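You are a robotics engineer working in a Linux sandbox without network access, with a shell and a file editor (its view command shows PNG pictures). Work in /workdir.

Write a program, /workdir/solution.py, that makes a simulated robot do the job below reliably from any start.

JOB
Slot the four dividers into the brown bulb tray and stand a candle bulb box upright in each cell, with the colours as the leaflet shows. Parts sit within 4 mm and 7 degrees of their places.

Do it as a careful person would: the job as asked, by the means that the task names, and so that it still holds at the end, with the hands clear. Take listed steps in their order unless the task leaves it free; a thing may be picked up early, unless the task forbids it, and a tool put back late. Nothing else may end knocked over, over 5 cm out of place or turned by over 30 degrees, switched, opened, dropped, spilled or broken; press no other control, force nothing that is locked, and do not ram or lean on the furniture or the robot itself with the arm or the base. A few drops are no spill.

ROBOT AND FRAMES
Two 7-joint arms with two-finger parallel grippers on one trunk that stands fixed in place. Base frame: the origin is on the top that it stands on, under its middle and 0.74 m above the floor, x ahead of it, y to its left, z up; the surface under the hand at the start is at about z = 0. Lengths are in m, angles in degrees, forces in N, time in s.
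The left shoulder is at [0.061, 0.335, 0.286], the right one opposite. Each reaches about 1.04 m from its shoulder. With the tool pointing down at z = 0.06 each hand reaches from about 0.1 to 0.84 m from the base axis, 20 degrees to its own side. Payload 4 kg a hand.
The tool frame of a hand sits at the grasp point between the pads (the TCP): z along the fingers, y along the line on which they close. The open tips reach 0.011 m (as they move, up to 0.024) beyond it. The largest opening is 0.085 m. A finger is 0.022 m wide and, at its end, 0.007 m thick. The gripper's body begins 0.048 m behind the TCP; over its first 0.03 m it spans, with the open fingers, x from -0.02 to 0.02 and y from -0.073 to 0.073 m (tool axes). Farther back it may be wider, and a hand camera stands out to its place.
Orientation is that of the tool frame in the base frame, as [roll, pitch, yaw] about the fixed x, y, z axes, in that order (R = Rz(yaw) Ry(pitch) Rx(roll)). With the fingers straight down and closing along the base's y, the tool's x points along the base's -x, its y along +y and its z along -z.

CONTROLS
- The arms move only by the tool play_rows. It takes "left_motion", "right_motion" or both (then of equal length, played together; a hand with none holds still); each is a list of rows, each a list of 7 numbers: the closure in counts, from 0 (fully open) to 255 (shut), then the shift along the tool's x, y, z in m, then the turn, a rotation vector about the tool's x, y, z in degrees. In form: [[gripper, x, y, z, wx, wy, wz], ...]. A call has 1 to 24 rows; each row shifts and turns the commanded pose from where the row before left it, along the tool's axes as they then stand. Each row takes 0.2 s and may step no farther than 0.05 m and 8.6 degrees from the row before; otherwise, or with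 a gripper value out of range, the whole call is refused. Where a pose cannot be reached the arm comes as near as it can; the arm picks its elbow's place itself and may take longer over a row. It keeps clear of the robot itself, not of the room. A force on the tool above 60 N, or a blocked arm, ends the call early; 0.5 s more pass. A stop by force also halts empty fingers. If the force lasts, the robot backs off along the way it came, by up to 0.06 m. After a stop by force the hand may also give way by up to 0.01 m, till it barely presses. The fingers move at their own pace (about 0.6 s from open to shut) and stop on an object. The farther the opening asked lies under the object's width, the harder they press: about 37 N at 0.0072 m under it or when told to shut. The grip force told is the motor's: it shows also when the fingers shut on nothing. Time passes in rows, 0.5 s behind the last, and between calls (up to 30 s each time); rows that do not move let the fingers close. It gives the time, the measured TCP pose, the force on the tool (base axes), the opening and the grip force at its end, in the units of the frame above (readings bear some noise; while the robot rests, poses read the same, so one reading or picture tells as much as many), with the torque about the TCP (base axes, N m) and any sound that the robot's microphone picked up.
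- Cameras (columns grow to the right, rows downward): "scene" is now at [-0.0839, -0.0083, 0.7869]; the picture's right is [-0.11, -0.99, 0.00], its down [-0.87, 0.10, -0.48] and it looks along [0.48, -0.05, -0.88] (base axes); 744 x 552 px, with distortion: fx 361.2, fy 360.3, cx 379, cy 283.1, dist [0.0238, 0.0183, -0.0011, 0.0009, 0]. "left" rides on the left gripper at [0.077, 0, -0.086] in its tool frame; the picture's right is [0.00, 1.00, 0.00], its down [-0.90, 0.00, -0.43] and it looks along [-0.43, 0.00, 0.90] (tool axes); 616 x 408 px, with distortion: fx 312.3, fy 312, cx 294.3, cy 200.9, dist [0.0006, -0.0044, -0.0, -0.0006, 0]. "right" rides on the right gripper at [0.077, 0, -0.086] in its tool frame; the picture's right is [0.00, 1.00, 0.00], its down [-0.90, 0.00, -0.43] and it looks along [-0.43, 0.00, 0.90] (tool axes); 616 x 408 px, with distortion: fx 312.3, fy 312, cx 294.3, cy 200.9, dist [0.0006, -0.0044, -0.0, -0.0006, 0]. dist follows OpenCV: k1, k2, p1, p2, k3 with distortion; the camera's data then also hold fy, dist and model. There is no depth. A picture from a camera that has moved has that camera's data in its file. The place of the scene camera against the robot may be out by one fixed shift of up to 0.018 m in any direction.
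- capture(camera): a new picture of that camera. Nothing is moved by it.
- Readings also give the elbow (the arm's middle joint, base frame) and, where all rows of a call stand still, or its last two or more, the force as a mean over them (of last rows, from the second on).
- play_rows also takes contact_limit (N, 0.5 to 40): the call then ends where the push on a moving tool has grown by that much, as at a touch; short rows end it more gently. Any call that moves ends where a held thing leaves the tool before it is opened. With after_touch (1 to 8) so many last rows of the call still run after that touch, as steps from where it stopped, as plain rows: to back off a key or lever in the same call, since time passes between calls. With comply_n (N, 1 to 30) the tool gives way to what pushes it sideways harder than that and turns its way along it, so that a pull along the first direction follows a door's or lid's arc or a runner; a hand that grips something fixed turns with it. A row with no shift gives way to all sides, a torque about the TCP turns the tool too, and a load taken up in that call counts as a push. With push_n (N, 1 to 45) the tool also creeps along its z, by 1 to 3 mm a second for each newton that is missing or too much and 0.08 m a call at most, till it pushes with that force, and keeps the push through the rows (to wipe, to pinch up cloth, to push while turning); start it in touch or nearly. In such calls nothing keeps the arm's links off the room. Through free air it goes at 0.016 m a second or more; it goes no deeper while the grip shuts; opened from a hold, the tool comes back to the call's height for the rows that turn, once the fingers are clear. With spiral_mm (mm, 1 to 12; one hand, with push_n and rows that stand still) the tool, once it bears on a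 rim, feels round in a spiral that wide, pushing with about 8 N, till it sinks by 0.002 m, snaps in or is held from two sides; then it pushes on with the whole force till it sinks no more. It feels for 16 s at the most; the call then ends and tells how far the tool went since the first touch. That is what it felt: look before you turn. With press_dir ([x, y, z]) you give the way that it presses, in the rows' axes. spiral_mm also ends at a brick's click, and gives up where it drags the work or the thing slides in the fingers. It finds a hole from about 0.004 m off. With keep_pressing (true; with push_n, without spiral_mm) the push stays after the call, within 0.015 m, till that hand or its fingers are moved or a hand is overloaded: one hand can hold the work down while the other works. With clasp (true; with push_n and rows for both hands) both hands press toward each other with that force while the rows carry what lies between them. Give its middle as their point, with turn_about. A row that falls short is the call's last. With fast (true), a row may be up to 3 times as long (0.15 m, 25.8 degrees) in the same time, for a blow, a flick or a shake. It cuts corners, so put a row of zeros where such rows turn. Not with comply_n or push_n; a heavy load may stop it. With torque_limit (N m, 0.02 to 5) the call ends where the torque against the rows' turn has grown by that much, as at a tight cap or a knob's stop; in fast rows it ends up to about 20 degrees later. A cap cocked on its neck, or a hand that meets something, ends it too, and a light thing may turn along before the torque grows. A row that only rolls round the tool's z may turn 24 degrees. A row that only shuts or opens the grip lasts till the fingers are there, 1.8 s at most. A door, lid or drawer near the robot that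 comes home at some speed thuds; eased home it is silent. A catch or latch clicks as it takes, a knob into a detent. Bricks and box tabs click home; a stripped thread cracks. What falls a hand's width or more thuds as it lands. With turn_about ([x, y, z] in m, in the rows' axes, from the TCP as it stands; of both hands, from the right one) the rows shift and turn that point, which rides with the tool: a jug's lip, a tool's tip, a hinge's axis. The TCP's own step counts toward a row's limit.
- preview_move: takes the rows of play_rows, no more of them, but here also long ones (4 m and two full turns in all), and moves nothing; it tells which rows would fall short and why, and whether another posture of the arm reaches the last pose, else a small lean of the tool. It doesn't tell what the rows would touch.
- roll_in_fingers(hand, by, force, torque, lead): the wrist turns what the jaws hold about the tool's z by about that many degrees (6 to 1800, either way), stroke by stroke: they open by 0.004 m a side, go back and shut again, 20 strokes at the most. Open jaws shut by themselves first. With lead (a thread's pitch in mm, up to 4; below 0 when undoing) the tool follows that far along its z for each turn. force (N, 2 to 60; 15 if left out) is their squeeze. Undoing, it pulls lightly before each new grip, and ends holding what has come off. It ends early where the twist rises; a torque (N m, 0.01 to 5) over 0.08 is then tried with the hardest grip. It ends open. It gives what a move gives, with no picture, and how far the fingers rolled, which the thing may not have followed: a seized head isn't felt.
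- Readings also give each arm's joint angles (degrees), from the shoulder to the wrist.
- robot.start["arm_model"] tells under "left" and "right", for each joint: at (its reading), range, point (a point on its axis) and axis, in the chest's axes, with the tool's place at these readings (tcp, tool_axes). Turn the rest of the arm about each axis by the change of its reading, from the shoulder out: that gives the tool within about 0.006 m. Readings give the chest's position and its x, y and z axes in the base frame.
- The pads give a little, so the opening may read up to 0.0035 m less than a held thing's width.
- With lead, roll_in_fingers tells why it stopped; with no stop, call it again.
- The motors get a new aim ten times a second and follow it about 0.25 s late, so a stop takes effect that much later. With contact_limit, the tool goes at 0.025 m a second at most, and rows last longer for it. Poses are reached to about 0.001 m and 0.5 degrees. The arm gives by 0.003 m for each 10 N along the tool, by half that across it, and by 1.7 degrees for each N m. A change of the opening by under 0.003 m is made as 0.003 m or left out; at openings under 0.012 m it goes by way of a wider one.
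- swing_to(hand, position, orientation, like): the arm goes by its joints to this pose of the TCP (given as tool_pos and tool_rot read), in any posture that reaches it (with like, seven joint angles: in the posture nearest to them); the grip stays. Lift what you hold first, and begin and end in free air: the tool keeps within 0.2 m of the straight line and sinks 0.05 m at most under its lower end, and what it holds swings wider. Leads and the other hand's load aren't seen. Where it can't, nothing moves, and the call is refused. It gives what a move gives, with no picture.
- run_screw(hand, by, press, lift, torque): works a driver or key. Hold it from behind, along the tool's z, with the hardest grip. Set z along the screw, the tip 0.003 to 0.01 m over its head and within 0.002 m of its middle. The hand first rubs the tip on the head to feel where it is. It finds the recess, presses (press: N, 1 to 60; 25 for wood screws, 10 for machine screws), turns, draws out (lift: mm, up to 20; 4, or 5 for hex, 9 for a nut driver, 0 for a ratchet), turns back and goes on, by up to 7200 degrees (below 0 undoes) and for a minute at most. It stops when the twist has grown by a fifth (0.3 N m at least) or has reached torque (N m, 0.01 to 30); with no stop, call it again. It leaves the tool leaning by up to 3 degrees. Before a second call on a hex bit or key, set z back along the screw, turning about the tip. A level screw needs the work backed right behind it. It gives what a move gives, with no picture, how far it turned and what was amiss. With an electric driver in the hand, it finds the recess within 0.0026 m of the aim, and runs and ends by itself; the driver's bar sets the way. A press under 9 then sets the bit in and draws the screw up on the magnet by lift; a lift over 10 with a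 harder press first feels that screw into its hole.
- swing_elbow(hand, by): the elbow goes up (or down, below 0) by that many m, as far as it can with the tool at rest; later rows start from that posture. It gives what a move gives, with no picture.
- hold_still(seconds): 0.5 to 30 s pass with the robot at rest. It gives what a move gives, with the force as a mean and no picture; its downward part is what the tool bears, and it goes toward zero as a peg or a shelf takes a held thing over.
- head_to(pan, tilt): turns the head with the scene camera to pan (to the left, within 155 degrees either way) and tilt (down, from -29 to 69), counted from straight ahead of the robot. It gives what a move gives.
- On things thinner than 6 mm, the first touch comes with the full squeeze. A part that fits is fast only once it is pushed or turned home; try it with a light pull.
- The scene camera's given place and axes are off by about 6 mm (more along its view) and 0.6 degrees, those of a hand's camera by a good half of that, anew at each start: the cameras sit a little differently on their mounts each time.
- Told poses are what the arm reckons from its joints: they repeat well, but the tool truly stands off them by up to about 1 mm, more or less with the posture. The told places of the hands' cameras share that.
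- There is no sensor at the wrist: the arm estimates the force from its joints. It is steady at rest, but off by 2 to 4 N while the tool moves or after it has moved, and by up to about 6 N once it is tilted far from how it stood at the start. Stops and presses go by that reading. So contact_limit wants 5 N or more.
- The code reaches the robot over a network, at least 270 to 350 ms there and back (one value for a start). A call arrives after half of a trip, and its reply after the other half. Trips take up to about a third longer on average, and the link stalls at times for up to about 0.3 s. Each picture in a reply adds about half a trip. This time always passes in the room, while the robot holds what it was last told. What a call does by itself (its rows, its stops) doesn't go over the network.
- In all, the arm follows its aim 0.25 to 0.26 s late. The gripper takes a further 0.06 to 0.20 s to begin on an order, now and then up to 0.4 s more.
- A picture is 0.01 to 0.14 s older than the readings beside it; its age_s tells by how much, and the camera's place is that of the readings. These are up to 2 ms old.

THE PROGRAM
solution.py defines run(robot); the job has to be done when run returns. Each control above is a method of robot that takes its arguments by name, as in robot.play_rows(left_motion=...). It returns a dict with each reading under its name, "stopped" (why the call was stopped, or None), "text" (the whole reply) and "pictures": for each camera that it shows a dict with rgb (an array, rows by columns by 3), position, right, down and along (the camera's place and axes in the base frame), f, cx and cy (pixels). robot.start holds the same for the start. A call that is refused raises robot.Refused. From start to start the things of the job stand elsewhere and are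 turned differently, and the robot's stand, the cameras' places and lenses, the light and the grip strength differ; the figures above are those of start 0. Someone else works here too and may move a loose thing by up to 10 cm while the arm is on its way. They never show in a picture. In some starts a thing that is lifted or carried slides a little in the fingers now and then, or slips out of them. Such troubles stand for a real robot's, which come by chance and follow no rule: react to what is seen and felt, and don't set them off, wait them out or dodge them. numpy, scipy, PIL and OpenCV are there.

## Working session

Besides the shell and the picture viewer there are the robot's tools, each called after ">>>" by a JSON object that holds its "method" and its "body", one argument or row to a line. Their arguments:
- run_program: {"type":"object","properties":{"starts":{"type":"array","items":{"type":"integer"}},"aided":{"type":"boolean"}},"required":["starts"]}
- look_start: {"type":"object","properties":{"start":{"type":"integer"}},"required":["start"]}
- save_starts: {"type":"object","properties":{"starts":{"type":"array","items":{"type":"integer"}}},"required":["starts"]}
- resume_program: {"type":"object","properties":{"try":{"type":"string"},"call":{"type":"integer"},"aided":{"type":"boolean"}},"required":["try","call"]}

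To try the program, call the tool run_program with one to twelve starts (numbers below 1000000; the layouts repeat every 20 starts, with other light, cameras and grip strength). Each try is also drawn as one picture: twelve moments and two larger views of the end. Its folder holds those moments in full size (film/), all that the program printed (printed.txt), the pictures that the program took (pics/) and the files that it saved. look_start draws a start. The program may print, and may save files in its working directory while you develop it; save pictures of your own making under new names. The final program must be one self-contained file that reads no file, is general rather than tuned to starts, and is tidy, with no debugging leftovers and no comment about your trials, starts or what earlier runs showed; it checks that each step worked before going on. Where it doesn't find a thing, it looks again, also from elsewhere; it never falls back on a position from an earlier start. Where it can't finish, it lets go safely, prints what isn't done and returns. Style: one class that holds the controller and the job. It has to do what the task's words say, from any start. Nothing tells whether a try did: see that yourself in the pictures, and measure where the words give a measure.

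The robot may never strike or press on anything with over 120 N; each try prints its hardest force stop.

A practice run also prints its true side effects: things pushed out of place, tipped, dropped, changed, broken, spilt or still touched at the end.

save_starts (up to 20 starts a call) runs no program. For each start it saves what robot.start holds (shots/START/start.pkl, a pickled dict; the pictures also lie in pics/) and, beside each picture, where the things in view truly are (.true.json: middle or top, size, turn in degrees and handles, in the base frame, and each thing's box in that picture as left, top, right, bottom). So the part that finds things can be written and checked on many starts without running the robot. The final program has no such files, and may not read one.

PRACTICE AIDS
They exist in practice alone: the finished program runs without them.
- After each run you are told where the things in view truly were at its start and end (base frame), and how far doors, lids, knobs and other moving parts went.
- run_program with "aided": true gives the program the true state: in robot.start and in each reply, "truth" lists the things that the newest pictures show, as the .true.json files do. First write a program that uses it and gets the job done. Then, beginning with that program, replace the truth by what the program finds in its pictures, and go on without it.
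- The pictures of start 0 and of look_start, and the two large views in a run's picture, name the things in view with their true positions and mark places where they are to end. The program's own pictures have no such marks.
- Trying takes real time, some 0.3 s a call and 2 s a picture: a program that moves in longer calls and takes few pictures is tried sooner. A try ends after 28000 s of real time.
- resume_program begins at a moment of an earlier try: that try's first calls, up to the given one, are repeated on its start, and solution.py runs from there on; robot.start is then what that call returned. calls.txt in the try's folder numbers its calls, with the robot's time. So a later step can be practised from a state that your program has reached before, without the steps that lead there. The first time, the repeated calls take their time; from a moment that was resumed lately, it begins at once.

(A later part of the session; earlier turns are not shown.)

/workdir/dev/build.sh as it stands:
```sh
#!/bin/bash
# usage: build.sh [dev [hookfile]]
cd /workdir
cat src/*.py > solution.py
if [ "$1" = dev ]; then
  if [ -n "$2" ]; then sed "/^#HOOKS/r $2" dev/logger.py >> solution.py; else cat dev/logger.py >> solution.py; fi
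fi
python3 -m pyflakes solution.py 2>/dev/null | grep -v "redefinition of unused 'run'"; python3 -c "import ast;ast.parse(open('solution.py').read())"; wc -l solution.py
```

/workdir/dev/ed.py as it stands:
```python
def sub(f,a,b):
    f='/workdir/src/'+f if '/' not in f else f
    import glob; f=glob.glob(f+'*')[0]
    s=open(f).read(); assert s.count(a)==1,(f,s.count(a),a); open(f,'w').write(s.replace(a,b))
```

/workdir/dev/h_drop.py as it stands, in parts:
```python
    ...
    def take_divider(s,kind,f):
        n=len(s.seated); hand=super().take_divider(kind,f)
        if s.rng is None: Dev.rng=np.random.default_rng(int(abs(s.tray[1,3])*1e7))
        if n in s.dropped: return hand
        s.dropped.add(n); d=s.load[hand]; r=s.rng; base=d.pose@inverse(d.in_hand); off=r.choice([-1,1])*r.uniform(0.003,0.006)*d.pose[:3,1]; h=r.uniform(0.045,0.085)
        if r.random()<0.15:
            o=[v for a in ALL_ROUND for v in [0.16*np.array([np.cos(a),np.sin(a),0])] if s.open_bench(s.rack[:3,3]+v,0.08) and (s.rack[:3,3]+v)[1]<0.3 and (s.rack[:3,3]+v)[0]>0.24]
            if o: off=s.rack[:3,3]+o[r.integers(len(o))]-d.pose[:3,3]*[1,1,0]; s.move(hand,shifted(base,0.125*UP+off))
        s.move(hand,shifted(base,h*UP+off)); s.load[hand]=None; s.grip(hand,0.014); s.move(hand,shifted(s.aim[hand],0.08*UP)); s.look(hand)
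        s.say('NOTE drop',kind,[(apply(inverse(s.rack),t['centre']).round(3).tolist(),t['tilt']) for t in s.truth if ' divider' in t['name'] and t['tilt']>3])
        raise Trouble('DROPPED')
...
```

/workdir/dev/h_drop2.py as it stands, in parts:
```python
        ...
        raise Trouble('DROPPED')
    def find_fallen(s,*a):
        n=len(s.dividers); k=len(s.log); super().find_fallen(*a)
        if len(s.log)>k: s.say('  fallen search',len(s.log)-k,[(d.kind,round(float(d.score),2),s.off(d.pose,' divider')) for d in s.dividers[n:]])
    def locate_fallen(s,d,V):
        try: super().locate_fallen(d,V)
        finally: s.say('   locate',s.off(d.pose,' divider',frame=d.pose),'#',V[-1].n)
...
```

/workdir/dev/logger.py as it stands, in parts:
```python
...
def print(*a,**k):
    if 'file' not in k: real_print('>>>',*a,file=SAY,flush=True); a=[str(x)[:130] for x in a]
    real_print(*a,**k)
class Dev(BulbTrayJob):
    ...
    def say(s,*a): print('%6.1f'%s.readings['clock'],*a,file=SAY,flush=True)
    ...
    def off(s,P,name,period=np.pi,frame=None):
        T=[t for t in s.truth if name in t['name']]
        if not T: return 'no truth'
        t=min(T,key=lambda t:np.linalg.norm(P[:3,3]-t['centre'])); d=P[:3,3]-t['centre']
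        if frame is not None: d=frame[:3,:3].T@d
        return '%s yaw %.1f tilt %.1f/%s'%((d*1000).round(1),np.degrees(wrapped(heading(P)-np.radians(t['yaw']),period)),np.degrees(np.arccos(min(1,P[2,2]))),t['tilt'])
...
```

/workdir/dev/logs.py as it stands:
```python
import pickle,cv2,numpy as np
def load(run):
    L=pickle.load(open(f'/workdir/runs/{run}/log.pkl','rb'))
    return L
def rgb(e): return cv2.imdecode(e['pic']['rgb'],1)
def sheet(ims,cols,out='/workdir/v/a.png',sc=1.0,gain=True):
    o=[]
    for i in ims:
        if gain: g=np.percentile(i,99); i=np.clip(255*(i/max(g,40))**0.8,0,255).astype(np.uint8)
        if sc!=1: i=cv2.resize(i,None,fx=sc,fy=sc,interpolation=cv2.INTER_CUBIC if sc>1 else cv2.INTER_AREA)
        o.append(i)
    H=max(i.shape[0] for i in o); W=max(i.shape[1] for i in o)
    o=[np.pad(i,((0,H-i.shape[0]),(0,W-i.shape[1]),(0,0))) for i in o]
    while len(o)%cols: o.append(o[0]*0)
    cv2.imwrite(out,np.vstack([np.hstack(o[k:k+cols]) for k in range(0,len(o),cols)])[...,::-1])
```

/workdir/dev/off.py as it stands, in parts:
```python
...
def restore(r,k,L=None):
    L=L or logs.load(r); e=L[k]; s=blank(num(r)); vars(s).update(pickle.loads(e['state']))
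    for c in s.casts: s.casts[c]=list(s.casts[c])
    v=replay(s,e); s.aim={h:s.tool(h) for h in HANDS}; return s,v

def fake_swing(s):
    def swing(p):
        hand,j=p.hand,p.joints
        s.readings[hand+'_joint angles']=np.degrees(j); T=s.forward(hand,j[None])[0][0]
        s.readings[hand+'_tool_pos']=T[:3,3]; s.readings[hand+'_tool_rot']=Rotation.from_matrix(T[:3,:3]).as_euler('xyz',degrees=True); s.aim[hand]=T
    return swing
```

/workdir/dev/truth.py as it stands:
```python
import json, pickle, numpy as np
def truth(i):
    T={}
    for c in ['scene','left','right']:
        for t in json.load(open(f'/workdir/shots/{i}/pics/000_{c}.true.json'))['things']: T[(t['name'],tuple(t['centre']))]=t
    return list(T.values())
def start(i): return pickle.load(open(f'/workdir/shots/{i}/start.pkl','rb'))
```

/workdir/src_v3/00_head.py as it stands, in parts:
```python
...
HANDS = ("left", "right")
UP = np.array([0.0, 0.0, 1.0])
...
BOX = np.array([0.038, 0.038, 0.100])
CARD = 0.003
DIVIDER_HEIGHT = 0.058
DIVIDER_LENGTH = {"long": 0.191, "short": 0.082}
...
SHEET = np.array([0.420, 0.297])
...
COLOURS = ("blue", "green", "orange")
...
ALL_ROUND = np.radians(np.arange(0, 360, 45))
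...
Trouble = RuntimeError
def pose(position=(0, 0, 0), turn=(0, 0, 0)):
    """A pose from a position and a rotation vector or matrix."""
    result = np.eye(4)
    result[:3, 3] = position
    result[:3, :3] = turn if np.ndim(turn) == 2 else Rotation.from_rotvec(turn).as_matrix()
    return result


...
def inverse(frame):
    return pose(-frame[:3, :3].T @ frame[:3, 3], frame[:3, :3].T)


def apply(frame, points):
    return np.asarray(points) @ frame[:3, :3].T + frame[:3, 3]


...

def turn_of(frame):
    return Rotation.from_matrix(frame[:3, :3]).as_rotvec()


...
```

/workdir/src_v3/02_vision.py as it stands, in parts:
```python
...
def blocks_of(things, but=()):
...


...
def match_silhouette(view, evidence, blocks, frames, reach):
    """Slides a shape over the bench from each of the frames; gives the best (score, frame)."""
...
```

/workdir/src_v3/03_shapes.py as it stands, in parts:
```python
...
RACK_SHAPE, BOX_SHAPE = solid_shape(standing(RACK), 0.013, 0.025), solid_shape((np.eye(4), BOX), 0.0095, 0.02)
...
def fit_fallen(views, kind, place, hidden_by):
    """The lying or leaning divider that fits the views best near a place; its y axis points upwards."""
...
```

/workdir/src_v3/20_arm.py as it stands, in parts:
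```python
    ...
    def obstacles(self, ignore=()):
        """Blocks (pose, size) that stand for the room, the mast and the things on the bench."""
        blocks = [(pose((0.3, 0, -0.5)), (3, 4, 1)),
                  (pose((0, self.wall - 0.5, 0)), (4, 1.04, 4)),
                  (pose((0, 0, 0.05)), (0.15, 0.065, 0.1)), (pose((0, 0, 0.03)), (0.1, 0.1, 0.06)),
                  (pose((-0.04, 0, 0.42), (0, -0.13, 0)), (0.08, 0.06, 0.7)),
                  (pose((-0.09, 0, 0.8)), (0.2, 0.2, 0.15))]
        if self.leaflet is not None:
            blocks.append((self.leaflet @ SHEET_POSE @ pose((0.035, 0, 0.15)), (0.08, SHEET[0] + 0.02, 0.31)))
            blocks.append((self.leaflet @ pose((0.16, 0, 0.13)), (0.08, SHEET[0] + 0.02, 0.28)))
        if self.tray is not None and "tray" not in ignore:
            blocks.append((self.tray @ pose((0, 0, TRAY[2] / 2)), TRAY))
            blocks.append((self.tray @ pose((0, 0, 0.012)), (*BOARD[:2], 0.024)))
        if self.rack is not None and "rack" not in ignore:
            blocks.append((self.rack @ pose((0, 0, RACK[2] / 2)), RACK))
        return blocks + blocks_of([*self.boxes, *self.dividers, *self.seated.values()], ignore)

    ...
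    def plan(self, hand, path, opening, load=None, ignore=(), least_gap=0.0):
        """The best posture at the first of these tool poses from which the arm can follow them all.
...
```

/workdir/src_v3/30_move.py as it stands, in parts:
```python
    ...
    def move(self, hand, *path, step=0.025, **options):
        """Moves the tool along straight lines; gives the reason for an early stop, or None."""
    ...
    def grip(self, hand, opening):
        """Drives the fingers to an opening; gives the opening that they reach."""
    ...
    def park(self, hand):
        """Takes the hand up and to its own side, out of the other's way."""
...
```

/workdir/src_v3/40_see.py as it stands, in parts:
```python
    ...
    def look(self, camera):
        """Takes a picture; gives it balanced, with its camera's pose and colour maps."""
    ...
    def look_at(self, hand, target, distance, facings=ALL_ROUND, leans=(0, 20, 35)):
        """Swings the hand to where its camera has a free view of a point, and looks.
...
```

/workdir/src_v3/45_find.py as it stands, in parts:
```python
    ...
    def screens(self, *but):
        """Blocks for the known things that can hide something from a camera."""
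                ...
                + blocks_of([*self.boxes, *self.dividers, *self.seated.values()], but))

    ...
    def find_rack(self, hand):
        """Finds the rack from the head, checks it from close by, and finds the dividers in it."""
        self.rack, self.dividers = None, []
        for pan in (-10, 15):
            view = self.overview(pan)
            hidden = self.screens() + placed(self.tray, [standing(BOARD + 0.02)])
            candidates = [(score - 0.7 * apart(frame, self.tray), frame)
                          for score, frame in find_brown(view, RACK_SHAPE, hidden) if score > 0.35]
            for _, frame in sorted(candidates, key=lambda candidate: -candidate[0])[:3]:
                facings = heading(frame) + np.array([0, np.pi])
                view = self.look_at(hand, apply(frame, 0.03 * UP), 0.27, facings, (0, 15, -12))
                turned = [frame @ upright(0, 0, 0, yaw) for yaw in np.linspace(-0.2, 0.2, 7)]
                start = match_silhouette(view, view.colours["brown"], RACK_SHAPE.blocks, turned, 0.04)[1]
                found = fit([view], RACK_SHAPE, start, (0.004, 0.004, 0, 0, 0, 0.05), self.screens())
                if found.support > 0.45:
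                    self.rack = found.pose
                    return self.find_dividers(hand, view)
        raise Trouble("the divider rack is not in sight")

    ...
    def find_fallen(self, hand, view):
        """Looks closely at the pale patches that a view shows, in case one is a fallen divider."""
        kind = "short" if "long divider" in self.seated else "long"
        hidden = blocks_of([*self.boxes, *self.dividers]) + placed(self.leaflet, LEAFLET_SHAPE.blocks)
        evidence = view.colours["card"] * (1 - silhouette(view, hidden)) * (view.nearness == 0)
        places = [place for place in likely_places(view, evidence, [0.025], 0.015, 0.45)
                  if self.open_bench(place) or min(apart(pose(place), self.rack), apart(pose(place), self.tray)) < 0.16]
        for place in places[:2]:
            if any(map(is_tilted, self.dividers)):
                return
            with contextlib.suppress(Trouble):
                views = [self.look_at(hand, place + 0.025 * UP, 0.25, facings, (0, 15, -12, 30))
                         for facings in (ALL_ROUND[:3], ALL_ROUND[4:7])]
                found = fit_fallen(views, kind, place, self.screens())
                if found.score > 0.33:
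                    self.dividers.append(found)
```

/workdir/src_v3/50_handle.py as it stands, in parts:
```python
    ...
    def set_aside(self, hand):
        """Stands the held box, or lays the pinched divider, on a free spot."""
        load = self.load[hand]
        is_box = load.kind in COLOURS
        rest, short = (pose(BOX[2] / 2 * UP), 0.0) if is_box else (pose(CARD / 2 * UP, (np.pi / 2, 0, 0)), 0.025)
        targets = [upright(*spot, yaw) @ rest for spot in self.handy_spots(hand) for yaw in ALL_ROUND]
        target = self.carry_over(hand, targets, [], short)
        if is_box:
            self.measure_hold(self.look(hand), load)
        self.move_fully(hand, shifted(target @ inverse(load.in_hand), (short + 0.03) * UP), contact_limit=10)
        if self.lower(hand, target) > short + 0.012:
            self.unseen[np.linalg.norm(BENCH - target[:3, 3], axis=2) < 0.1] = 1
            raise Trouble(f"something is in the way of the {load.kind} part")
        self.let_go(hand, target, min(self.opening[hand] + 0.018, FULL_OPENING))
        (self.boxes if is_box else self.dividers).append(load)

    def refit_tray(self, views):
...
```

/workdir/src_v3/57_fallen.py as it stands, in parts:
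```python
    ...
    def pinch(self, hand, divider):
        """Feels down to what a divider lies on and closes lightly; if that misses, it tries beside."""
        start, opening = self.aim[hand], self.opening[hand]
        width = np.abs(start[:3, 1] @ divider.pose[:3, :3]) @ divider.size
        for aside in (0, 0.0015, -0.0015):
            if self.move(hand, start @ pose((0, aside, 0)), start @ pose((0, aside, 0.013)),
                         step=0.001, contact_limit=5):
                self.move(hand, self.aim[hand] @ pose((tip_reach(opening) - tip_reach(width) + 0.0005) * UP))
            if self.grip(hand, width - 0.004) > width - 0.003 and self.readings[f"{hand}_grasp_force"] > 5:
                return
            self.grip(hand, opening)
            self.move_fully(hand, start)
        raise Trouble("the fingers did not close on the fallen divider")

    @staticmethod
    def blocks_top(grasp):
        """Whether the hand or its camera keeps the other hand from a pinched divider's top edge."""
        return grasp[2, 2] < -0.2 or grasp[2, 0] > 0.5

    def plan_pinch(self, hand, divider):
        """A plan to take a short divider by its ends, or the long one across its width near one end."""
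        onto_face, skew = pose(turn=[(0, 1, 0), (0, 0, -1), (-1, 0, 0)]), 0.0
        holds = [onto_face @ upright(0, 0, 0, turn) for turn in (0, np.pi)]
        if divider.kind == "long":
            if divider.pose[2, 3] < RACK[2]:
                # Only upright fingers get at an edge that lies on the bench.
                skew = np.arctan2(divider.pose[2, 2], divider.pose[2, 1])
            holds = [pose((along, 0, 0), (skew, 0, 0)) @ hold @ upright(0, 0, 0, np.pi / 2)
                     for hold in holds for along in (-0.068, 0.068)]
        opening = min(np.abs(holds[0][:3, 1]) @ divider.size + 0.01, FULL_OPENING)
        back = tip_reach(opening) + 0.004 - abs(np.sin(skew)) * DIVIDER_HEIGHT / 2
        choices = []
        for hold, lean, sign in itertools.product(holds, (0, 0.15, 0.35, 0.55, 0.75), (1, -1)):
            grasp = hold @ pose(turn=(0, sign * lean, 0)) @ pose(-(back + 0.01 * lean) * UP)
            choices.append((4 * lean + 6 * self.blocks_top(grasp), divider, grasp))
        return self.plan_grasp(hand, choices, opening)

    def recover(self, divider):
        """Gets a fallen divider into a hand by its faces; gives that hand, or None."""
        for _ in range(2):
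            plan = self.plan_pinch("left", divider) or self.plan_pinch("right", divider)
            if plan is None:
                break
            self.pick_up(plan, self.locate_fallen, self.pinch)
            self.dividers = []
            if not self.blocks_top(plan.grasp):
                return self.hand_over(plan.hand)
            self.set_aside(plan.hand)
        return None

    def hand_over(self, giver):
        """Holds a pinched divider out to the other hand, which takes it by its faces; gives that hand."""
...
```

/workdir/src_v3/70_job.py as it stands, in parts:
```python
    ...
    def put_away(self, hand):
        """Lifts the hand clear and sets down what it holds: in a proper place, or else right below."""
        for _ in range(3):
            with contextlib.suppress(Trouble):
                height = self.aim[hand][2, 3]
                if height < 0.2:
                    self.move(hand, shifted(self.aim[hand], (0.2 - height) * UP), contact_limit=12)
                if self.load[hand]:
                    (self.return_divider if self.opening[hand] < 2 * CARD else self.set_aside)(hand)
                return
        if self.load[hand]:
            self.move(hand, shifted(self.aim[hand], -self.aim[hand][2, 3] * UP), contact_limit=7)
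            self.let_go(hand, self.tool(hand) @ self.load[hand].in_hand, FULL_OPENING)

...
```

View /workdir/v/a.png

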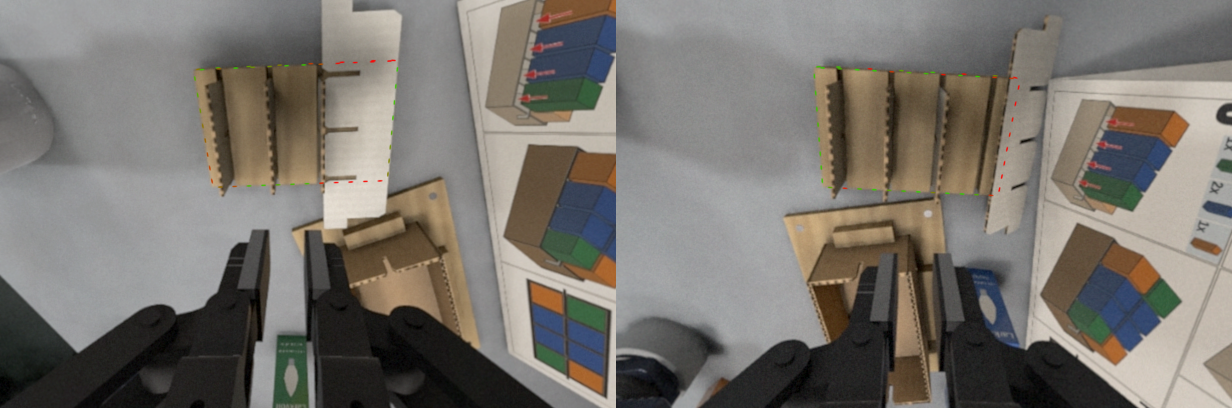

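```bash
cd /workdir; cat > /tmp/e4.py <<'EOF'
exec(open('/workdir/dev/ed.py').read())
sub('45','''                start = match_silhouette(view, view.colours["brown"], RACK_SHAPE.blocks, turned, 0.04)[1]
''','''                evidence = np.maximum(view.colours["brown"], 0.5 * view.colours["card"])
                start = match_silhouette(view, evidence, RACK_SHAPE.blocks, turned, 0.04)[1]
''')
sub('45','''                if found.support > 0.45:
                    self.rack = found.pose''','''                if found.support > 0.38:
                    self.rack = found.pose''')
sub('45','''        kind = "short" if "long divider" in self.seated else "long"
        hidden = blocks_of([*self.boxes, *self.dividers]) +''','''        hidden = blocks_of([*self.boxes, *self.dividers]) +''')
sub('45','''            if any(map(is_tilted, self.dividers)):
                return
            with contextlib.suppress(Trouble):
                views = [self.look_at(hand, place + 0.025 * UP, 0.25, facings, (0, 15, -12, 30))
                         for facings in (ALL_ROUND[:3], ALL_ROUND[4:7])]
                found = fit_fallen(views, kind, place, self.screens())
                if found.score > 0.33:
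                    self.dividers.append(found)
''','''            if not any(map(is_tilted, self.dividers)):
                with contextlib.suppress(Trouble):
                    self.dividers.append(self.inspect_fallen(hand, place))

    def inspect_fallen(self, hand, place):
        """Gives the divider that lies or leans near a place, as seen from two sides."""
        views = [self.look_at(hand, place + 0.025 * UP, 0.25, facings, (0, 15, -12, 30))
                 for facings in (ALL_ROUND[:3], ALL_ROUND[4:7])]
        found = fit_fallen(views, "short" if "long divider" in self.seated else "long", place, self.screens())
        if found.score < 0.33:
            raise Trouble("no fallen divider is to be seen")
        return found
''')
sub('00','''def turn_of(frame):''','''def slope_of(divider):
    """The angle at which a fallen divider rises towards its top edge."""
    return np.arctan2(divider.pose[2, 2], divider.pose[2, 1])


def turn_of(frame):''')
sub('50','''        """Stands the held box, or lays the pinched divider, on a free spot."""
        load = self.load[hand]
        is_box = load.kind in COLOURS
        rest, short = (pose(BOX[2] / 2 * UP), 0.0) if is_box else (pose(CARD / 2 * UP, (np.pi / 2, 0, 0)), 0.025)
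''','''        """Stands the held box, or lays the pinched divider flat, on a free spot; gives that spot."""
        load = self.load[hand]
        is_box = load.kind in COLOURS
        rest, short = (np.eye(4), 0.0) if is_box else (pose(turn=(np.pi / 2 - slope_of(load) / 2, 0, 0)), 0.025)
        rest[2, 3] = np.abs(rest[2, :3]) @ load.size / 2
''')
sub('50','''        (self.boxes if is_box else self.dividers).append(load)
''','''        self.boxes += [load] * is_box
        return target[:3, 3] * [1, 1, 0]
''')
sub('57','''        """Feels down to what a divider lies on and closes lightly; if that misses, it tries beside."""
        start, opening = self.aim[hand], self.opening[hand]
        width = np.abs(start[:3, 1] @ divider.pose[:3, :3]) @ divider.size
''','''        """Feels down to what a divider lies on and closes lightly; if that misses, it tries beside.

        A divider that is taken askew may rise between the fingers until they hold its faces.
        """
        start, opening = self.aim[hand], self.opening[hand]
        across = np.abs(start[:3, 1] @ divider.pose[:3, :3])
        width = across @ divider.size
''')
sub('57','''            if self.grip(hand, width - 0.004) > width - 0.003 and self.readings[f"{hand}_grasp_force"] > 5:
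                return
''','''            for gap in [*np.arange(width - 0.004, 0.01, -0.004), 0][:None if across[1] > 0.3 else 1]:
                if self.grip(hand, gap) > gap + 0.001 and self.readings[f"{hand}_grasp_force"] > 5:
                    return
''')
sub('57','''    def blocks_top(grasp):
        """Whether the hand or its camera keeps the other hand from a pinched divider's top edge."""
        return grasp[2, 2] < -0.2 or grasp[2, 0] > 0.5
''','''    def is_awkward(grasp):
        """Whether a pinch is askew, or keeps the other hand from the divider's top edge."""
        return abs(grasp[1, 1]) > 0.3 or grasp[2, 2] < -0.2 or grasp[2, 0] > 0.5
''')
sub('57','skew = np.arctan2(divider.pose[2, 2], divider.pose[2, 1])','skew = slope_of(divider)')
sub('57','(-0.068, 0.068)','(-0.073, 0.073)')
sub('57','6 * self.blocks_top(grasp)','6 * self.is_awkward(grasp)')
sub('57','''            if not self.blocks_top(plan.grasp):
                return self.hand_over(plan.hand)
            self.set_aside(plan.hand)
''','''            if not self.is_awkward(plan.grasp):
                return self.hand_over(plan.hand)
            divider = self.inspect_fallen(plan.hand, self.set_aside(plan.hand))
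''')
sub('70','''                height = self.aim[hand][2, 3]
''','''                height, load = self.aim[hand][2, 3], self.load[hand]
''')
sub('70','''                if self.load[hand]:
                    (self.return_divider if self.opening[hand] < 2 * CARD else self.set_aside)(hand)
''','''                if load:
                    by_faces = load.kind in DIVIDER_LENGTH and abs(load.in_hand[1, 1]) > 0.9
                    (self.return_divider if by_faces else self.set_aside)(hand)
''')
EOF
python3 /tmp/e4.py; cat > /tmp/s.py <<'EOF'
exec(open('/workdir/dev/off.py').read())
r='020_start61'; L=logs.load(r); k=max(k for k,e in enumerate(L) if e['tag'].startswith('find_rack') and e['cam']=='left')
s,v=restore(r,k+3,L); print(L[k+3]['tag'],[d.kind for d in s.dividers])
ks=[j for j,e in enumerate(L) if e['tag'].startswith('find_fallen') or 'find_fallen' in e['tag']]
s,v=restore(r,ks[-1],L); s0,v0=restore(r,ks[-2],L); s.swing=fake_swing(s); s.grip=lambda h,o:s.opening.__setitem__(h,o)
d=fit_fallen([v0,v],'long',np.array([0.44,0.22,0]),s.screens()); print(d.score,d.pose[:3,3],np.degrees(slope_of(d)), apply(inverse(s.leaflet),apply(d.pose,[[.073,0,.029],[-.073,0,.029]]))*1000)
s.dividers=[d]
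for h in HANDS:
    s.park(h); p=s.plan_pinch(h,d); print(h,p and (p.gap,p.grasp.round(2)))
lf=s.leaflet
for dx in (0.005,0.01,0.02,0.03):
    s.leaflet=lf@pose((dx,0,0)); p=s.plan_pinch('left',d); print(dx,p and p.gap)
for dy in (0.005,0.01,0.02,0.03):
    s.leaflet=lf@pose((0,-dy,0)); p=s.plan_pinch('left',d); print('y',dy,p and p.gap)
EOF
python3 /tmp/s.py
```

```text
find_fallen find_fallen []
0.40989610449160835 [0.44 0.22 0.02] -40.442969521135524 [[  3.92 232.41  -0.05]
 [-15.07  87.67   2.15]]
left None
right None
0.005 None
0.01 0.0010278355915867426
0.02 0.005069760238315187
0.03 0.005069760238315187
y 0.005 0.0020879746309674166
y 0.01 0.003708866492857961
y 0.02 0.0028702169173174877
y 0.03 0.0028702169173174877
```

```bash
cd /workdir; cat > /tmp/e5.py <<'EOF'
exec(open('/workdir/dev/ed.py').read())
sub('20','pose((0.035, 0, 0.15)), (0.08, SHEET[0] + 0.02, 0.31)','pose((0.035, 0, 0.15)), (0.08, SHEET[0] + 0.008, 0.31)')
EOF
python3 /tmp/e5.py; python3 - <<'EOF'
for f in ('dev/h_drop.py','dev/h_drop2.py'):
    s=open('/workdir/'+f).read()
    a=s.index('    def find_fallen'); b=s.index('    def locate_fallen')
    s=s[:a]+'''    def inspect_fallen(s,*a):
        try: d=super().inspect_fallen(*a)
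        except Trouble as t: s.say('  inspect',t,a[1].round(2),'#',len(s.log)-1); raise
        s.say('  inspect',d.kind,round(float(d.score),2),s.off(d.pose,' divider')); return d
'''+s[b:]
    open('/workdir/'+f,'w').write(s)
EOF
dev/build.sh dev dev/h_drop2.py
```

```text
1846 solution.py
```

>>> {"method": "run_program", "body": {
  "starts": [60,61,67,68,69,70],
  "aided": true
}}

```text
start 60: the program ran to its end; ended at 338 s after 135 calls; force stops 0; side effects: none; picture: runs/021_start60/film.png
truly, at the start (base frame, m): long divider middle [0.363, 0.2, 0.039], turned -110.0 degrees; short divider middle [0.251, 0.241, 0.039], turned -110.0 degrees; short divider middle [0.288, 0.227, 0.039], turned -110.0 degrees; short divider middle [0.326, 0.214, 0.039], turned -110.0 degrees; green candle bulb box middle [0.438, -0.342, 0.05], turned 166.0 degrees; blue candle bulb box middle [0.267, -0.37, 0.05], turned 9.0 degrees; blue candle bulb box middle [0.351, -0.308, 0.05], turned 167.0 degrees; orange candle bulb box middle [0.173, -0.401, 0.05], turned -64.0 degrees; orange candle bulb box middle [0.389, -0.446, 0.05], turned 60.0 degrees; blue candle bulb box middle [0.382, -0.208, 0.05], turned 157.0 degrees; blue candle bulb box middle [0.268, -0.248, 0.05], turned 179.0 degrees; green candle bulb box middle [0.192, -0.044, 0.05], turned 156.0 degrees; bulb tray leaflet middle [0.552, 0.051, 0.133], turned -91.0 degrees; brown bulb tray middle [0.34, -0.005, 0.04], turned -90.0 degrees; divider rack middle [0.307, 0.221, 0.013], turned -110.0 degrees; grip shell middle [0.465, 0.474, 0.009], turned 0.0 degrees
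truly, at the end (base frame, m): long divider middle [0.401, 0.187, 0.02], turned -111.0 degrees; short divider middle [0.251, 0.241, 0.039], turned -110.0 degrees; short divider middle [0.288, 0.227, 0.039], turned -110.0 degrees; short divider middle [0.326, 0.214, 0.039], turned -110.0 degrees; green candle bulb box middle [0.438, -0.342, 0.05], turned 166.0 degrees; blue candle bulb box middle [0.267, -0.37, 0.05], turned 9.0 degrees; blue candle bulb box middle [0.351, -0.308, 0.05], turned 167.0 degrees; orange candle bulb box middle [0.173, -0.401, 0.05], turned -64.0 degrees; orange candle bulb box middle [0.389, -0.446, 0.05], turned 60.0 degrees; blue candle bulb box middle [0.382, -0.208, 0.05], turned 157.0 degrees; blue candle bulb box middle [0.268, -0.248, 0.05], turned 179.0 degrees; green candle bulb box middle [0.192, -0.044, 0.05], turned 156.0 degrees; blue tape roll middle [0.262, 0.485, 0.024], turned -90.0 degrees; black thumb nut middle [0.357, 0.481, 0.008], turned -90.0 degrees; divider rack middle [0.307, 0.221, 0.013], turned -110.0 degrees; grip shell middle [0.465, 0.474, 0.009], turned 0.0 degrees
Trying again: DROPPED
Trying again: no long divider can be taken
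Trying again: no long divider can be taken
Trying again: no long divider can be taken
Trying again: no long divider can be taken
Stopped: no long divider can be taken. Not done: long divider, middle divider, left divider, right divider, box 1 of the back row,
cpu 42 pictures 46 clock 337.8

start 61: the program ran to its end; ended at 281 s after 108 calls; force stops 0; side effects: none; picture: runs/021_start61/film.png
truly, at the start (base frame, m): long divider middle [0.411, 0.227, 0.039], turned -100.0 degrees; short divider middle [0.293, 0.249, 0.039], turned -100.0 degrees; short divider middle [0.333, 0.242, 0.039], turned -100.0 degrees; short divider middle [0.372, 0.235, 0.039], turned -100.0 degrees; green candle bulb box middle [0.205, -0.125, 0.05], turned -84.0 degrees; blue candle bulb box middle [0.397, 0.057, 0.05], turned 75.0 degrees; blue candle bulb box middle [0.229, -0.331, 0.05], turned -25.0 degrees; orange candle bulb box middle [0.138, -0.268, 0.05], turned 45.0 degrees; orange candle bulb box middle [0.042, -0.092, 0.05], turned -54.0 degrees; blue candle bulb box middle [0.371, -0.121, 0.05], turned -103.0 degrees; blue candle bulb box middle [0.519, -0.24, 0.05], turned -177.0 degrees; green candle bulb box middle [0.34, -0.267, 0.05], turned -6.0 degrees; bulb tray leaflet middle [0.559, 0.054, 0.133], turned -92.0 degrees; divider rack middle [0.352, 0.238, 0.013], turned -100.0 degrees; brown bulb tray middle [0.29, 0.045, 0.04], turned -90.0 degrees
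truly, at the end (base frame, m): long divider middle [0.29, 0.045, 0.042], turned -90.0 degrees; short divider middle [0.293, 0.249, 0.039], turned -100.0 degrees; short divider middle [0.333, 0.242, 0.039], turned -100.0 degrees; short divider middle [0.372, 0.235, 0.039], turned -100.0 degrees; green candle bulb box middle [0.205, -0.125, 0.05], turned -84.0 degrees; blue candle bulb box middle [0.397, 0.057, 0.05], turned 75.0 degrees; blue candle bulb box middle [0.229, -0.331, 0.05], turned -25.0 degrees; orange candle bulb box middle [0.138, -0.268, 0.05], turned 45.0 degrees; orange candle bulb box middle [0.042, -0.092, 0.05], turned -54.0 degrees; blue candle bulb box middle [0.371, -0.121, 0.05], turned -103.0 degrees; blue candle bulb box middle [0.519, -0.24, 0.05], turned -177.0 degrees; green candle bulb box middle [0.34, -0.267, 0.05], turned -6.0 degrees; divider rack middle [0.352, 0.238, 0.013], turned -100.0 degrees; black thumb nut middle [0.307, 0.531, 0.008], turned -90.0 degrees; blue tape roll middle [0.212, 0.535, 0.024], turned -90.0 degrees; grip shell middle [0.415, 0.524, 0.009], turned 0.0 degrees
Trying again: DROPPED
Done: the dividers and the boxes are in the tray.
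cpu 23 pictures 33 clock 280.3

start 67: the program ran to its end; ended at 488 s after 212 calls; force stops 0; side effects: none; picture: runs/021_start67/film.png
truly, at the start (base frame, m): long divider middle [0.381, 0.182, 0.039], turned -68.0 degrees; short divider middle [0.27, 0.136, 0.039], turned -68.0 degrees; short divider middle [0.307, 0.151, 0.039], turned -68.0 degrees; short divider middle [0.344, 0.167, 0.039], turned -68.0 degrees; green candle bulb box middle [0.42, -0.291, 0.05], turned 36.0 degrees; blue candle bulb box middle [0.25, -0.274, 0.05], turned -15.0 degrees; blue candle bulb box middle [0.172, -0.077, 0.05], turned 85.0 degrees; orange candle bulb box middle [0.458, -0.053, 0.05], turned 111.0 degrees; orange candle bulb box middle [0.412, -0.401, 0.05], turned -167.0 degrees; blue candle bulb box middle [0.341, -0.32, 0.05], turned -55.0 degrees; blue candle bulb box middle [0.391, -0.52, 0.05], turned 6.0 degrees; divider rack middle [0.325, 0.159, 0.013], turned -68.0 degrees; bulb tray leaflet middle [0.608, -0.069, 0.133], turned -88.0 degrees; brown bulb tray middle [0.34, -0.105, 0.04], turned -90.0 degrees; grip shell middle [0.465, 0.374, 0.009], turned 0.0 degrees; black thumb nut middle [0.357, 0.381, 0.008], turned -90.0 degrees
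truly, at the end (base frame, m): long divider middle [0.34, -0.105, 0.042], turned -90.0 degrees; short divider middle [0.27, 0.136, 0.039], turned -68.0 degrees; short divider middle [0.307, 0.151, 0.039], turned -68.0 degrees; short divider middle [0.344, 0.167, 0.039], turned -68.0 degrees; green candle bulb box middle [0.42, -0.291, 0.05], turned 36.0 degrees; blue candle bulb box middle [0.25, -0.274, 0.05], turned -15.0 degrees; blue candle bulb box middle [0.172, -0.077, 0.05], turned 85.0 degrees; orange candle bulb box middle [0.458, -0.053, 0.05], turned 111.0 degrees; orange candle bulb box middle [0.412, -0.401, 0.05], turned -167.0 degrees; blue candle bulb box middle [0.341, -0.32, 0.05], turned -55.0 degrees; blue candle bulb box middle [0.391, -0.52, 0.05], turned 6.0 degrees; green candle bulb box middle [0.117, -0.442, 0.05], turned 34.0 degrees; blue tape roll middle [0.262, 0.385, 0.024], turned -90.0 degrees; black thumb nut middle [0.357, 0.381, 0.008], turned -90.0 degrees; black thumb nut middle [0.357, 0.448, 0.008], turned -90.0 degrees; grip shell middle [0.45, 0.368, 0.009], turned 1.0 degrees
Trying again: DROPPED
Trying again: the fingers did not close on the fallen divider
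Trying again: the fingers did not close on the fallen divider
Trying again: the fingers did not close on the fallen divider
Done: the dividers and the boxes are in the tray.
cpu 40 pictures 54 clock 487.5

start 68: the program ran to its end; ended at 283 s after 108 calls; force stops 0; side effects: none; picture: runs/021_start68/film.png
truly, at the start (base frame, m): long divider middle [0.335, 0.364, 0.039], turned -102.0 degrees; short divider middle [0.218, 0.389, 0.039], turned -102.0 degrees; short divider middle [0.257, 0.381, 0.039], turned -102.0 degrees; short divider middle [0.296, 0.373, 0.039], turned -102.0 degrees; green candle bulb box middle [0.111, -0.18, 0.05], turned -17.0 degrees; blue candle bulb box middle [0.335, -0.07, 0.05], turned -124.0 degrees; blue candle bulb box middle [0.196, 0.214, 0.05], turned -75.0 degrees; orange candle bulb box middle [0.471, -0.109, 0.05], turned -114.0 degrees; orange candle bulb box middle [0.184, -0.324, 0.05], turned -157.0 degrees; blue candle bulb box middle [0.07, -0.07, 0.05], turned 85.0 degrees; blue candle bulb box middle [0.462, 0.043, 0.05], turned 134.0 degrees; green candle bulb box middle [0.203, -0.125, 0.05], turned 56.0 degrees; brown bulb tray middle [0.34, 0.095, 0.04], turned -90.0 degrees; bulb tray leaflet middle [0.611, 0.09, 0.133], turned -90.0 degrees; side plate middle [0.447, 0.691, 0.014], turned -90.0 degrees; grip shell middle [0.465, 0.574, 0.009], turned 0.0 degrees
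truly, at the end (base frame, m): long divider middle [0.339, 0.096, 0.042], turned 89.0 degrees; short divider middle [0.218, 0.389, 0.039], turned -102.0 degrees; short divider middle [0.257, 0.381, 0.039], turned -102.0 degrees; short divider middle [0.294, 0.373, 0.039], turned -102.0 degrees; green candle bulb box middle [0.111, -0.18, 0.05], turned -17.0 degrees; blue candle bulb box middle [0.335, -0.07, 0.05], turned -124.0 degrees; blue candle bulb box middle [0.196, 0.214, 0.05], turned -75.0 degrees; orange candle bulb box middle [0.471, -0.109, 0.05], turned -114.0 degrees; orange candle bulb box middle [0.184, -0.324, 0.05], turned -157.0 degrees; blue candle bulb box middle [0.07, -0.07, 0.05], turned 85.0 degrees; blue candle bulb box middle [0.462, 0.043, 0.05], turned 134.0 degrees; green candle bulb box middle [0.203, -0.125, 0.05], turned 56.0 degrees; divider rack middle [0.276, 0.377, 0.013], turned -102.0 degrees; blue tape roll middle [0.262, 0.585, 0.024], turned -90.0 degrees; black thumb nut middle [0.357, 0.581, 0.008], turned -90.0 degrees; grip shell middle [0.465, 0.574, 0.009], turned 0.0 degrees
Trying again: DROPPED
Done: the dividers and the boxes are in the tray.
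cpu 23 pictures 33 clock 282.6

start 69: the program ran to its end; ended at 299 s after 121 calls; force stops 0; side effects: none; picture: runs/021_start69/film.png
truly, at the start (base frame, m): long divider middle [0.263, 0.192, 0.039], turned -68.0 degrees; short divider middle [0.152, 0.147, 0.039], turned -68.0 degrees; short divider middle [0.189, 0.162, 0.039], turned -68.0 degrees; short divider middle [0.226, 0.177, 0.039], turned -68.0 degrees; green candle bulb box middle [0.164, -0.247, 0.05], turned -35.0 degrees; blue candle bulb box middle [-0.07, -0.163, 0.05], turned 37.0 degrees; blue candle bulb box middle [0.24, -0.434, 0.05], turned 87.0 degrees; orange candle bulb box middle [0.372, -0.468, 0.05], turned 137.0 degrees; orange candle bulb box middle [0.301, -0.271, 0.05], turned -169.0 degrees; blue candle bulb box middle [0.352, -0.194, 0.05], turned -65.0 degrees; blue candle bulb box middle [0.317, -0.356, 0.05], turned -115.0 degrees; green candle bulb box middle [0.082, -0.076, 0.05], turned -156.0 degrees; bulb tray leaflet middle [0.514, -0.055, 0.133], turned -90.0 degrees; brown bulb tray middle [0.24, -0.055, 0.04], turned -90.0 degrees
truly, at the end (base frame, m): long divider middle [0.239, -0.057, 0.042], turned 90.0 degrees; short divider middle [0.152, 0.147, 0.039], turned -68.0 degrees; short divider middle [0.189, 0.162, 0.039], turned -68.0 degrees; short divider middle [0.224, 0.176, 0.039], turned -68.0 degrees; green candle bulb box middle [0.164, -0.247, 0.05], turned -35.0 degrees; blue candle bulb box middle [-0.07, -0.163, 0.05], turned 37.0 degrees; blue candle bulb box middle [0.24, -0.434, 0.05], turned 87.0 degrees; orange candle bulb box middle [0.372, -0.468, 0.05], turned 137.0 degrees; orange candle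 bulb box middle [0.301, -0.271, 0.05], turned -169.0 degrees; blue candle bulb box middle [0.352, -0.194, 0.05], turned -65.0 degrees; blue candle bulb box middle [0.317, -0.356, 0.05], turned -115.0 degrees; green candle bulb box middle [0.082, -0.076, 0.05], turned -156.0 degrees; grip shell middle [0.365, 0.424, 0.009], turned 0.0 degrees; black thumb nut middle [0.257, 0.431, 0.008], turned -90.0 degrees; black thumb nut middle [0.257, 0.498, 0.008], turned -90.0 degrees; blue tape roll middle [0.162, 0.435, 0.024], turned -90.0 degrees
Trying again: DROPPED
Done: the dividers and the boxes are in the tray.
cpu 27 pictures 37 clock 297.9

start 70: the program ran to its end; ended at 283 s after 108 calls; force stops 0; side effects: none; picture: runs/021_start70/film.png
truly, at the start (base frame, m): long divider middle [0.318, 0.326, 0.039], turned -108.0 degrees; short divider middle [0.204, 0.363, 0.039], turned -108.0 degrees; short divider middle [0.242, 0.351, 0.039], turned -108.0 degrees; short divider middle [0.28, 0.339, 0.039], turned -108.0 degrees; green candle bulb box middle [0.389, -0.259, 0.05], turned -29.0 degrees; blue candle bulb box middle [0.085, -0.079, 0.05], turned 89.0 degrees; blue candle bulb box middle [0.122, 0.02, 0.05], turned 14.0 degrees; orange candle bulb box middle [0.401, -0.109, 0.05], turned -140.0 degrees; orange candle bulb box middle [0.241, -0.256, 0.05], turned -3.0 degrees; blue candle bulb box middle [0.455, -0.255, 0.05], turned 102.0 degrees; blue candle bulb box middle [0.319, -0.189, 0.05], turned 67.0 degrees; green candle bulb box middle [0.218, -0.001, 0.05], turned -94.0 degrees; brown bulb tray middle [0.34, 0.095, 0.04], turned -90.0 degrees; bulb tray leaflet middle [0.561, 0.155, 0.133], turned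 -91.0 degrees; grip shell middle [0.465, 0.574, 0.009], turned 0.0 degrees; black thumb nut middle [0.357, 0.581, 0.008], turned -90.0 degrees
truly, at the end (base frame, m): long divider middle [0.34, 0.094, 0.042], turned -90.0 degrees; short divider middle [0.204, 0.363, 0.039], turned -108.0 degrees; short divider middle [0.242, 0.351, 0.039], turned -108.0 degrees; short divider middle [0.28, 0.339, 0.039], turned -108.0 degrees; green candle bulb box middle [0.389, -0.259, 0.05], turned -29.0 degrees; blue candle bulb box middle [0.085, -0.079, 0.05], turned 89.0 degrees; blue candle bulb box middle [0.122, 0.02, 0.05], turned 14.0 degrees; orange candle bulb box middle [0.401, -0.109, 0.05], turned -140.0 degrees; orange candle bulb box middle [0.241, -0.256, 0.05], turned -3.0 degrees; blue candle bulb box middle [0.455, -0.255, 0.05], turned 102.0 degrees; blue candle bulb box middle [0.319, -0.189, 0.05], turned 67.0 degrees; green candle bulb box middle [0.218, -0.001, 0.05], turned -94.0 degrees; divider rack middle [0.261, 0.345, 0.013], turned -108.0 degrees; blue tape roll middle [0.262, 0.585, 0.024], turned -90.0 degrees; black thumb nut middle [0.357, 0.581, 0.008], turned -90.0 degrees; bulb tray leaflet middle [0.561, 0.155, 0.133], turned -91.0 degrees
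Trying again: DROPPED
Done: the dividers and the boxes are in the tray.
cpu 24 pictures 33 clock 282.0
```

```bash
cd /workdir; for i in 60 61 67 68 69 70; do echo == $i; sed -n '/NOTE/,$p' runs/021_start$i/say.txt | grep -vE "^>>> Trying again: DROP|locate| rack | tray |cpu" | sed 's/stopped in row/row/; s/the force on the tool changed by as much as was asked; the *c*//' | cut -c1-130 | head -16; done
```

```text
== 60
 147.4 NOTE drop long [([0.0, -0.1, 0.02], 113)]
 172.5   inspect long 0.34 [-0.5  0.2 -3. ] yaw 0.1 tilt 99.4/113
>>> Trying again: no long divider can be taken
 210.5   inspect long 0.62 [ 0.3 -0.  -0.3] yaw 0.0 tilt 112.3/113
>>> Trying again: no long divider can be taken
 248.3   inspect long 0.38 [-0.7  0.3 -3.6] yaw 0.0 tilt 100.4/113
>>> Trying again: no long divider can be taken
 286.4   inspect long 0.37 [-0.7  0.6 -3.2] yaw -0.1 tilt 100.8/113
>>> Trying again: no long divider can be taken
 324.5   inspect long 0.63 [ 0.2 -0.  -0.3] yaw 0.1 tilt 112.3/113
>>> Stopped: no long divider can be taken. Not done: long divider, middle divider, left divider, right divider, box 1 of the back 
== 61
 151.1 NOTE drop long [([-0.0, -0.073, 0.028], 90)]
 177.2   inspect long 0.53 [0.6 0.3 0.1] yaw 0.5 tilt 89.9/90
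 201.5    pinch 0.0580 0.0575 20.8 tip z 0.0165
 203.9  pick left long [0.42 0.23] lean 90 gap 0.008 [ 0.2  0.4 -0. ] yaw 0.4 tilt 89.4/90 F 19.9 # 27
 234.9  pick right long [0.35 0.17] lean 0 gap 0.040 [0.4 0.  0.6] yaw 0.1 tilt 44.9/46 F 31.4 # 28
 273.3    check long divider [-0.5  0. ] [-0.  -0.3  0. ] yaw 0.0 tilt 0.0/0
>>> Done: the dividers and the boxes are in the tray.
== 67
 154.6 NOTE drop long [([-0.059, 0.164, 0.011], 87)]
 183.8   inspect long 0.59 [-1.6  0.7 -0. ] yaw 0.2 tilt 86.9/87
 204.4    stop row 10 (left hand): [0.42 0.34 0.03] [-0.4, 0.0, 1.8]
 212.6    stop row 10 (left hand): [0.42 0.34 0.03] [0.8, -0.9, 0.5]
 220.4    stop row 10 (left hand): [0.42 0.34 0.03] [-0.9, 0.0, 1.8]
 225.7    pinch 0.0581 0.0677 0.2 tip z 0.0176
 227.4  pick left long [0.45 0.28] lean 87 gap 0.018 [-0.5  1.3 -0.2] yaw 0.1 tilt 86.8/87 F 0.1 # 27
>>> Trying again: the fingers did not close on the fallen divider
 254.8   inspect long 0.59 [-0.8  0.3 -0.1] yaw 0.1 tilt 86.5/87
 274.3    stop row 9 (left hand):  [0.42 0.34 0.03] [1.5, -0.6, 0.7]
 282.3    stop row 10 (left hand): [0.42 0.34 0.03] [1.6, -1.3, 1.7]
 291.1    stop row 11 (left hand): [0.42 0.34 0.03] [1.6, -1.0, 2.3]
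 296.3    pinch 0.0581 0.0679 0.0 tip z 0.0176
 298.0  pick left long [0.45 0.28] lean 86 gap 0.019 [ 0.   0.9 -0.3] yaw -0.1 tilt 86.4/87 F 0.1 # 34
>>> Trying again: the fingers did not close on the fallen divider
 322.5   inspect long 0.6 [-1.  -0.1  0.3] yaw 0.4 tilt 86.3/87
== 68
 163.2 NOTE drop long [([0.001, -0.05, 0.028], 90), ([0.001, -0.019, 0.039], 6)]
 190.1   inspect long 0.59 [-0.7  0.1 -0.4] yaw 0.1 tilt 88.2/90
 213.6    pinch 0.0580 0.0576 21.6 tip z 0.0180
 215.9  pick left long [0.32 0.37] lean 90 gap 0.015 [-1.1 -0.4 -0.3] yaw -0.0 tilt 90.5/90 F 20.6 # 27
 240.9  pick right long [0.35 0.17] lean 0 gap 0.040 [ 0.3 -2.1  0. ] yaw 1.3 tilt 46.9/45 F 31.2 # 28
 277.1    check long divider [-1.  -0.7] [-0.4 -0.3 -0. ] yaw 0.5 tilt 0.0/0
>>> Done: the dividers and the boxes are in the tray.
== 69
 181.3 NOTE drop long [([-0.0, 0.05, 0.028], 90), ([-0.001, 0.017, 0.039], 6)]
 205.6   inspect long 0.67 [ 1.   0.5 -1. ] yaw 0.1 tilt 89.1/90
 228.5    pinch 0.0580 0.0575 17.6 tip z 0.0179
 230.7  pick left long [0.26 0.19] lean 90 gap 0.015 [ 0.6 -0.9 -0.3] yaw -0.1 tilt 91.2/90 F 17.6 # 31
 254.1  pick right long [0.35 0.17] lean 0 gap 0.039 [ 1.3 -0.6 -0.2] yaw 1.1 tilt 44.8/44 F 33.3 # 32
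 290.6    check long divider [-0.6 -0.3] [ 1.4  0.6 -0. ] yaw -0.0 tilt 0.0/0
>>> Done: the dividers and the boxes are in the tray.
== 70
 160.1 NOTE drop long [([0.012, -0.116, 0.002], 90)]
 185.5   inspect long 0.58 [-0.3  0.4 -0.2] yaw 0.3 tilt 89.6/90
 206.6    stop row 14 (left hand): [0.4  0.39 0.02] [0.0, 0.2, 0.2]
 209.5    pinch 0.0580 0.058 20.2 tip z -0.0007
 211.8  pick left long [0.37 0.32] lean 90 gap 0.004 [-0.2 -0.3 -0.3] yaw 0.3 tilt 90.1/90 F 19.9 # 27
 237.4  pick right long [0.35 0.17] lean 0 gap 0.041 [ 0.2 -1.4 -0.3] yaw -0.4 tilt 43.9/44 F 16.2 # 28
 276.8    check long divider [0.1 0.3] [-0.1  0.6 -0. ] yaw -0.2 tilt 0.0/0
>>> Done: the dividers and the boxes are in the tray.
```

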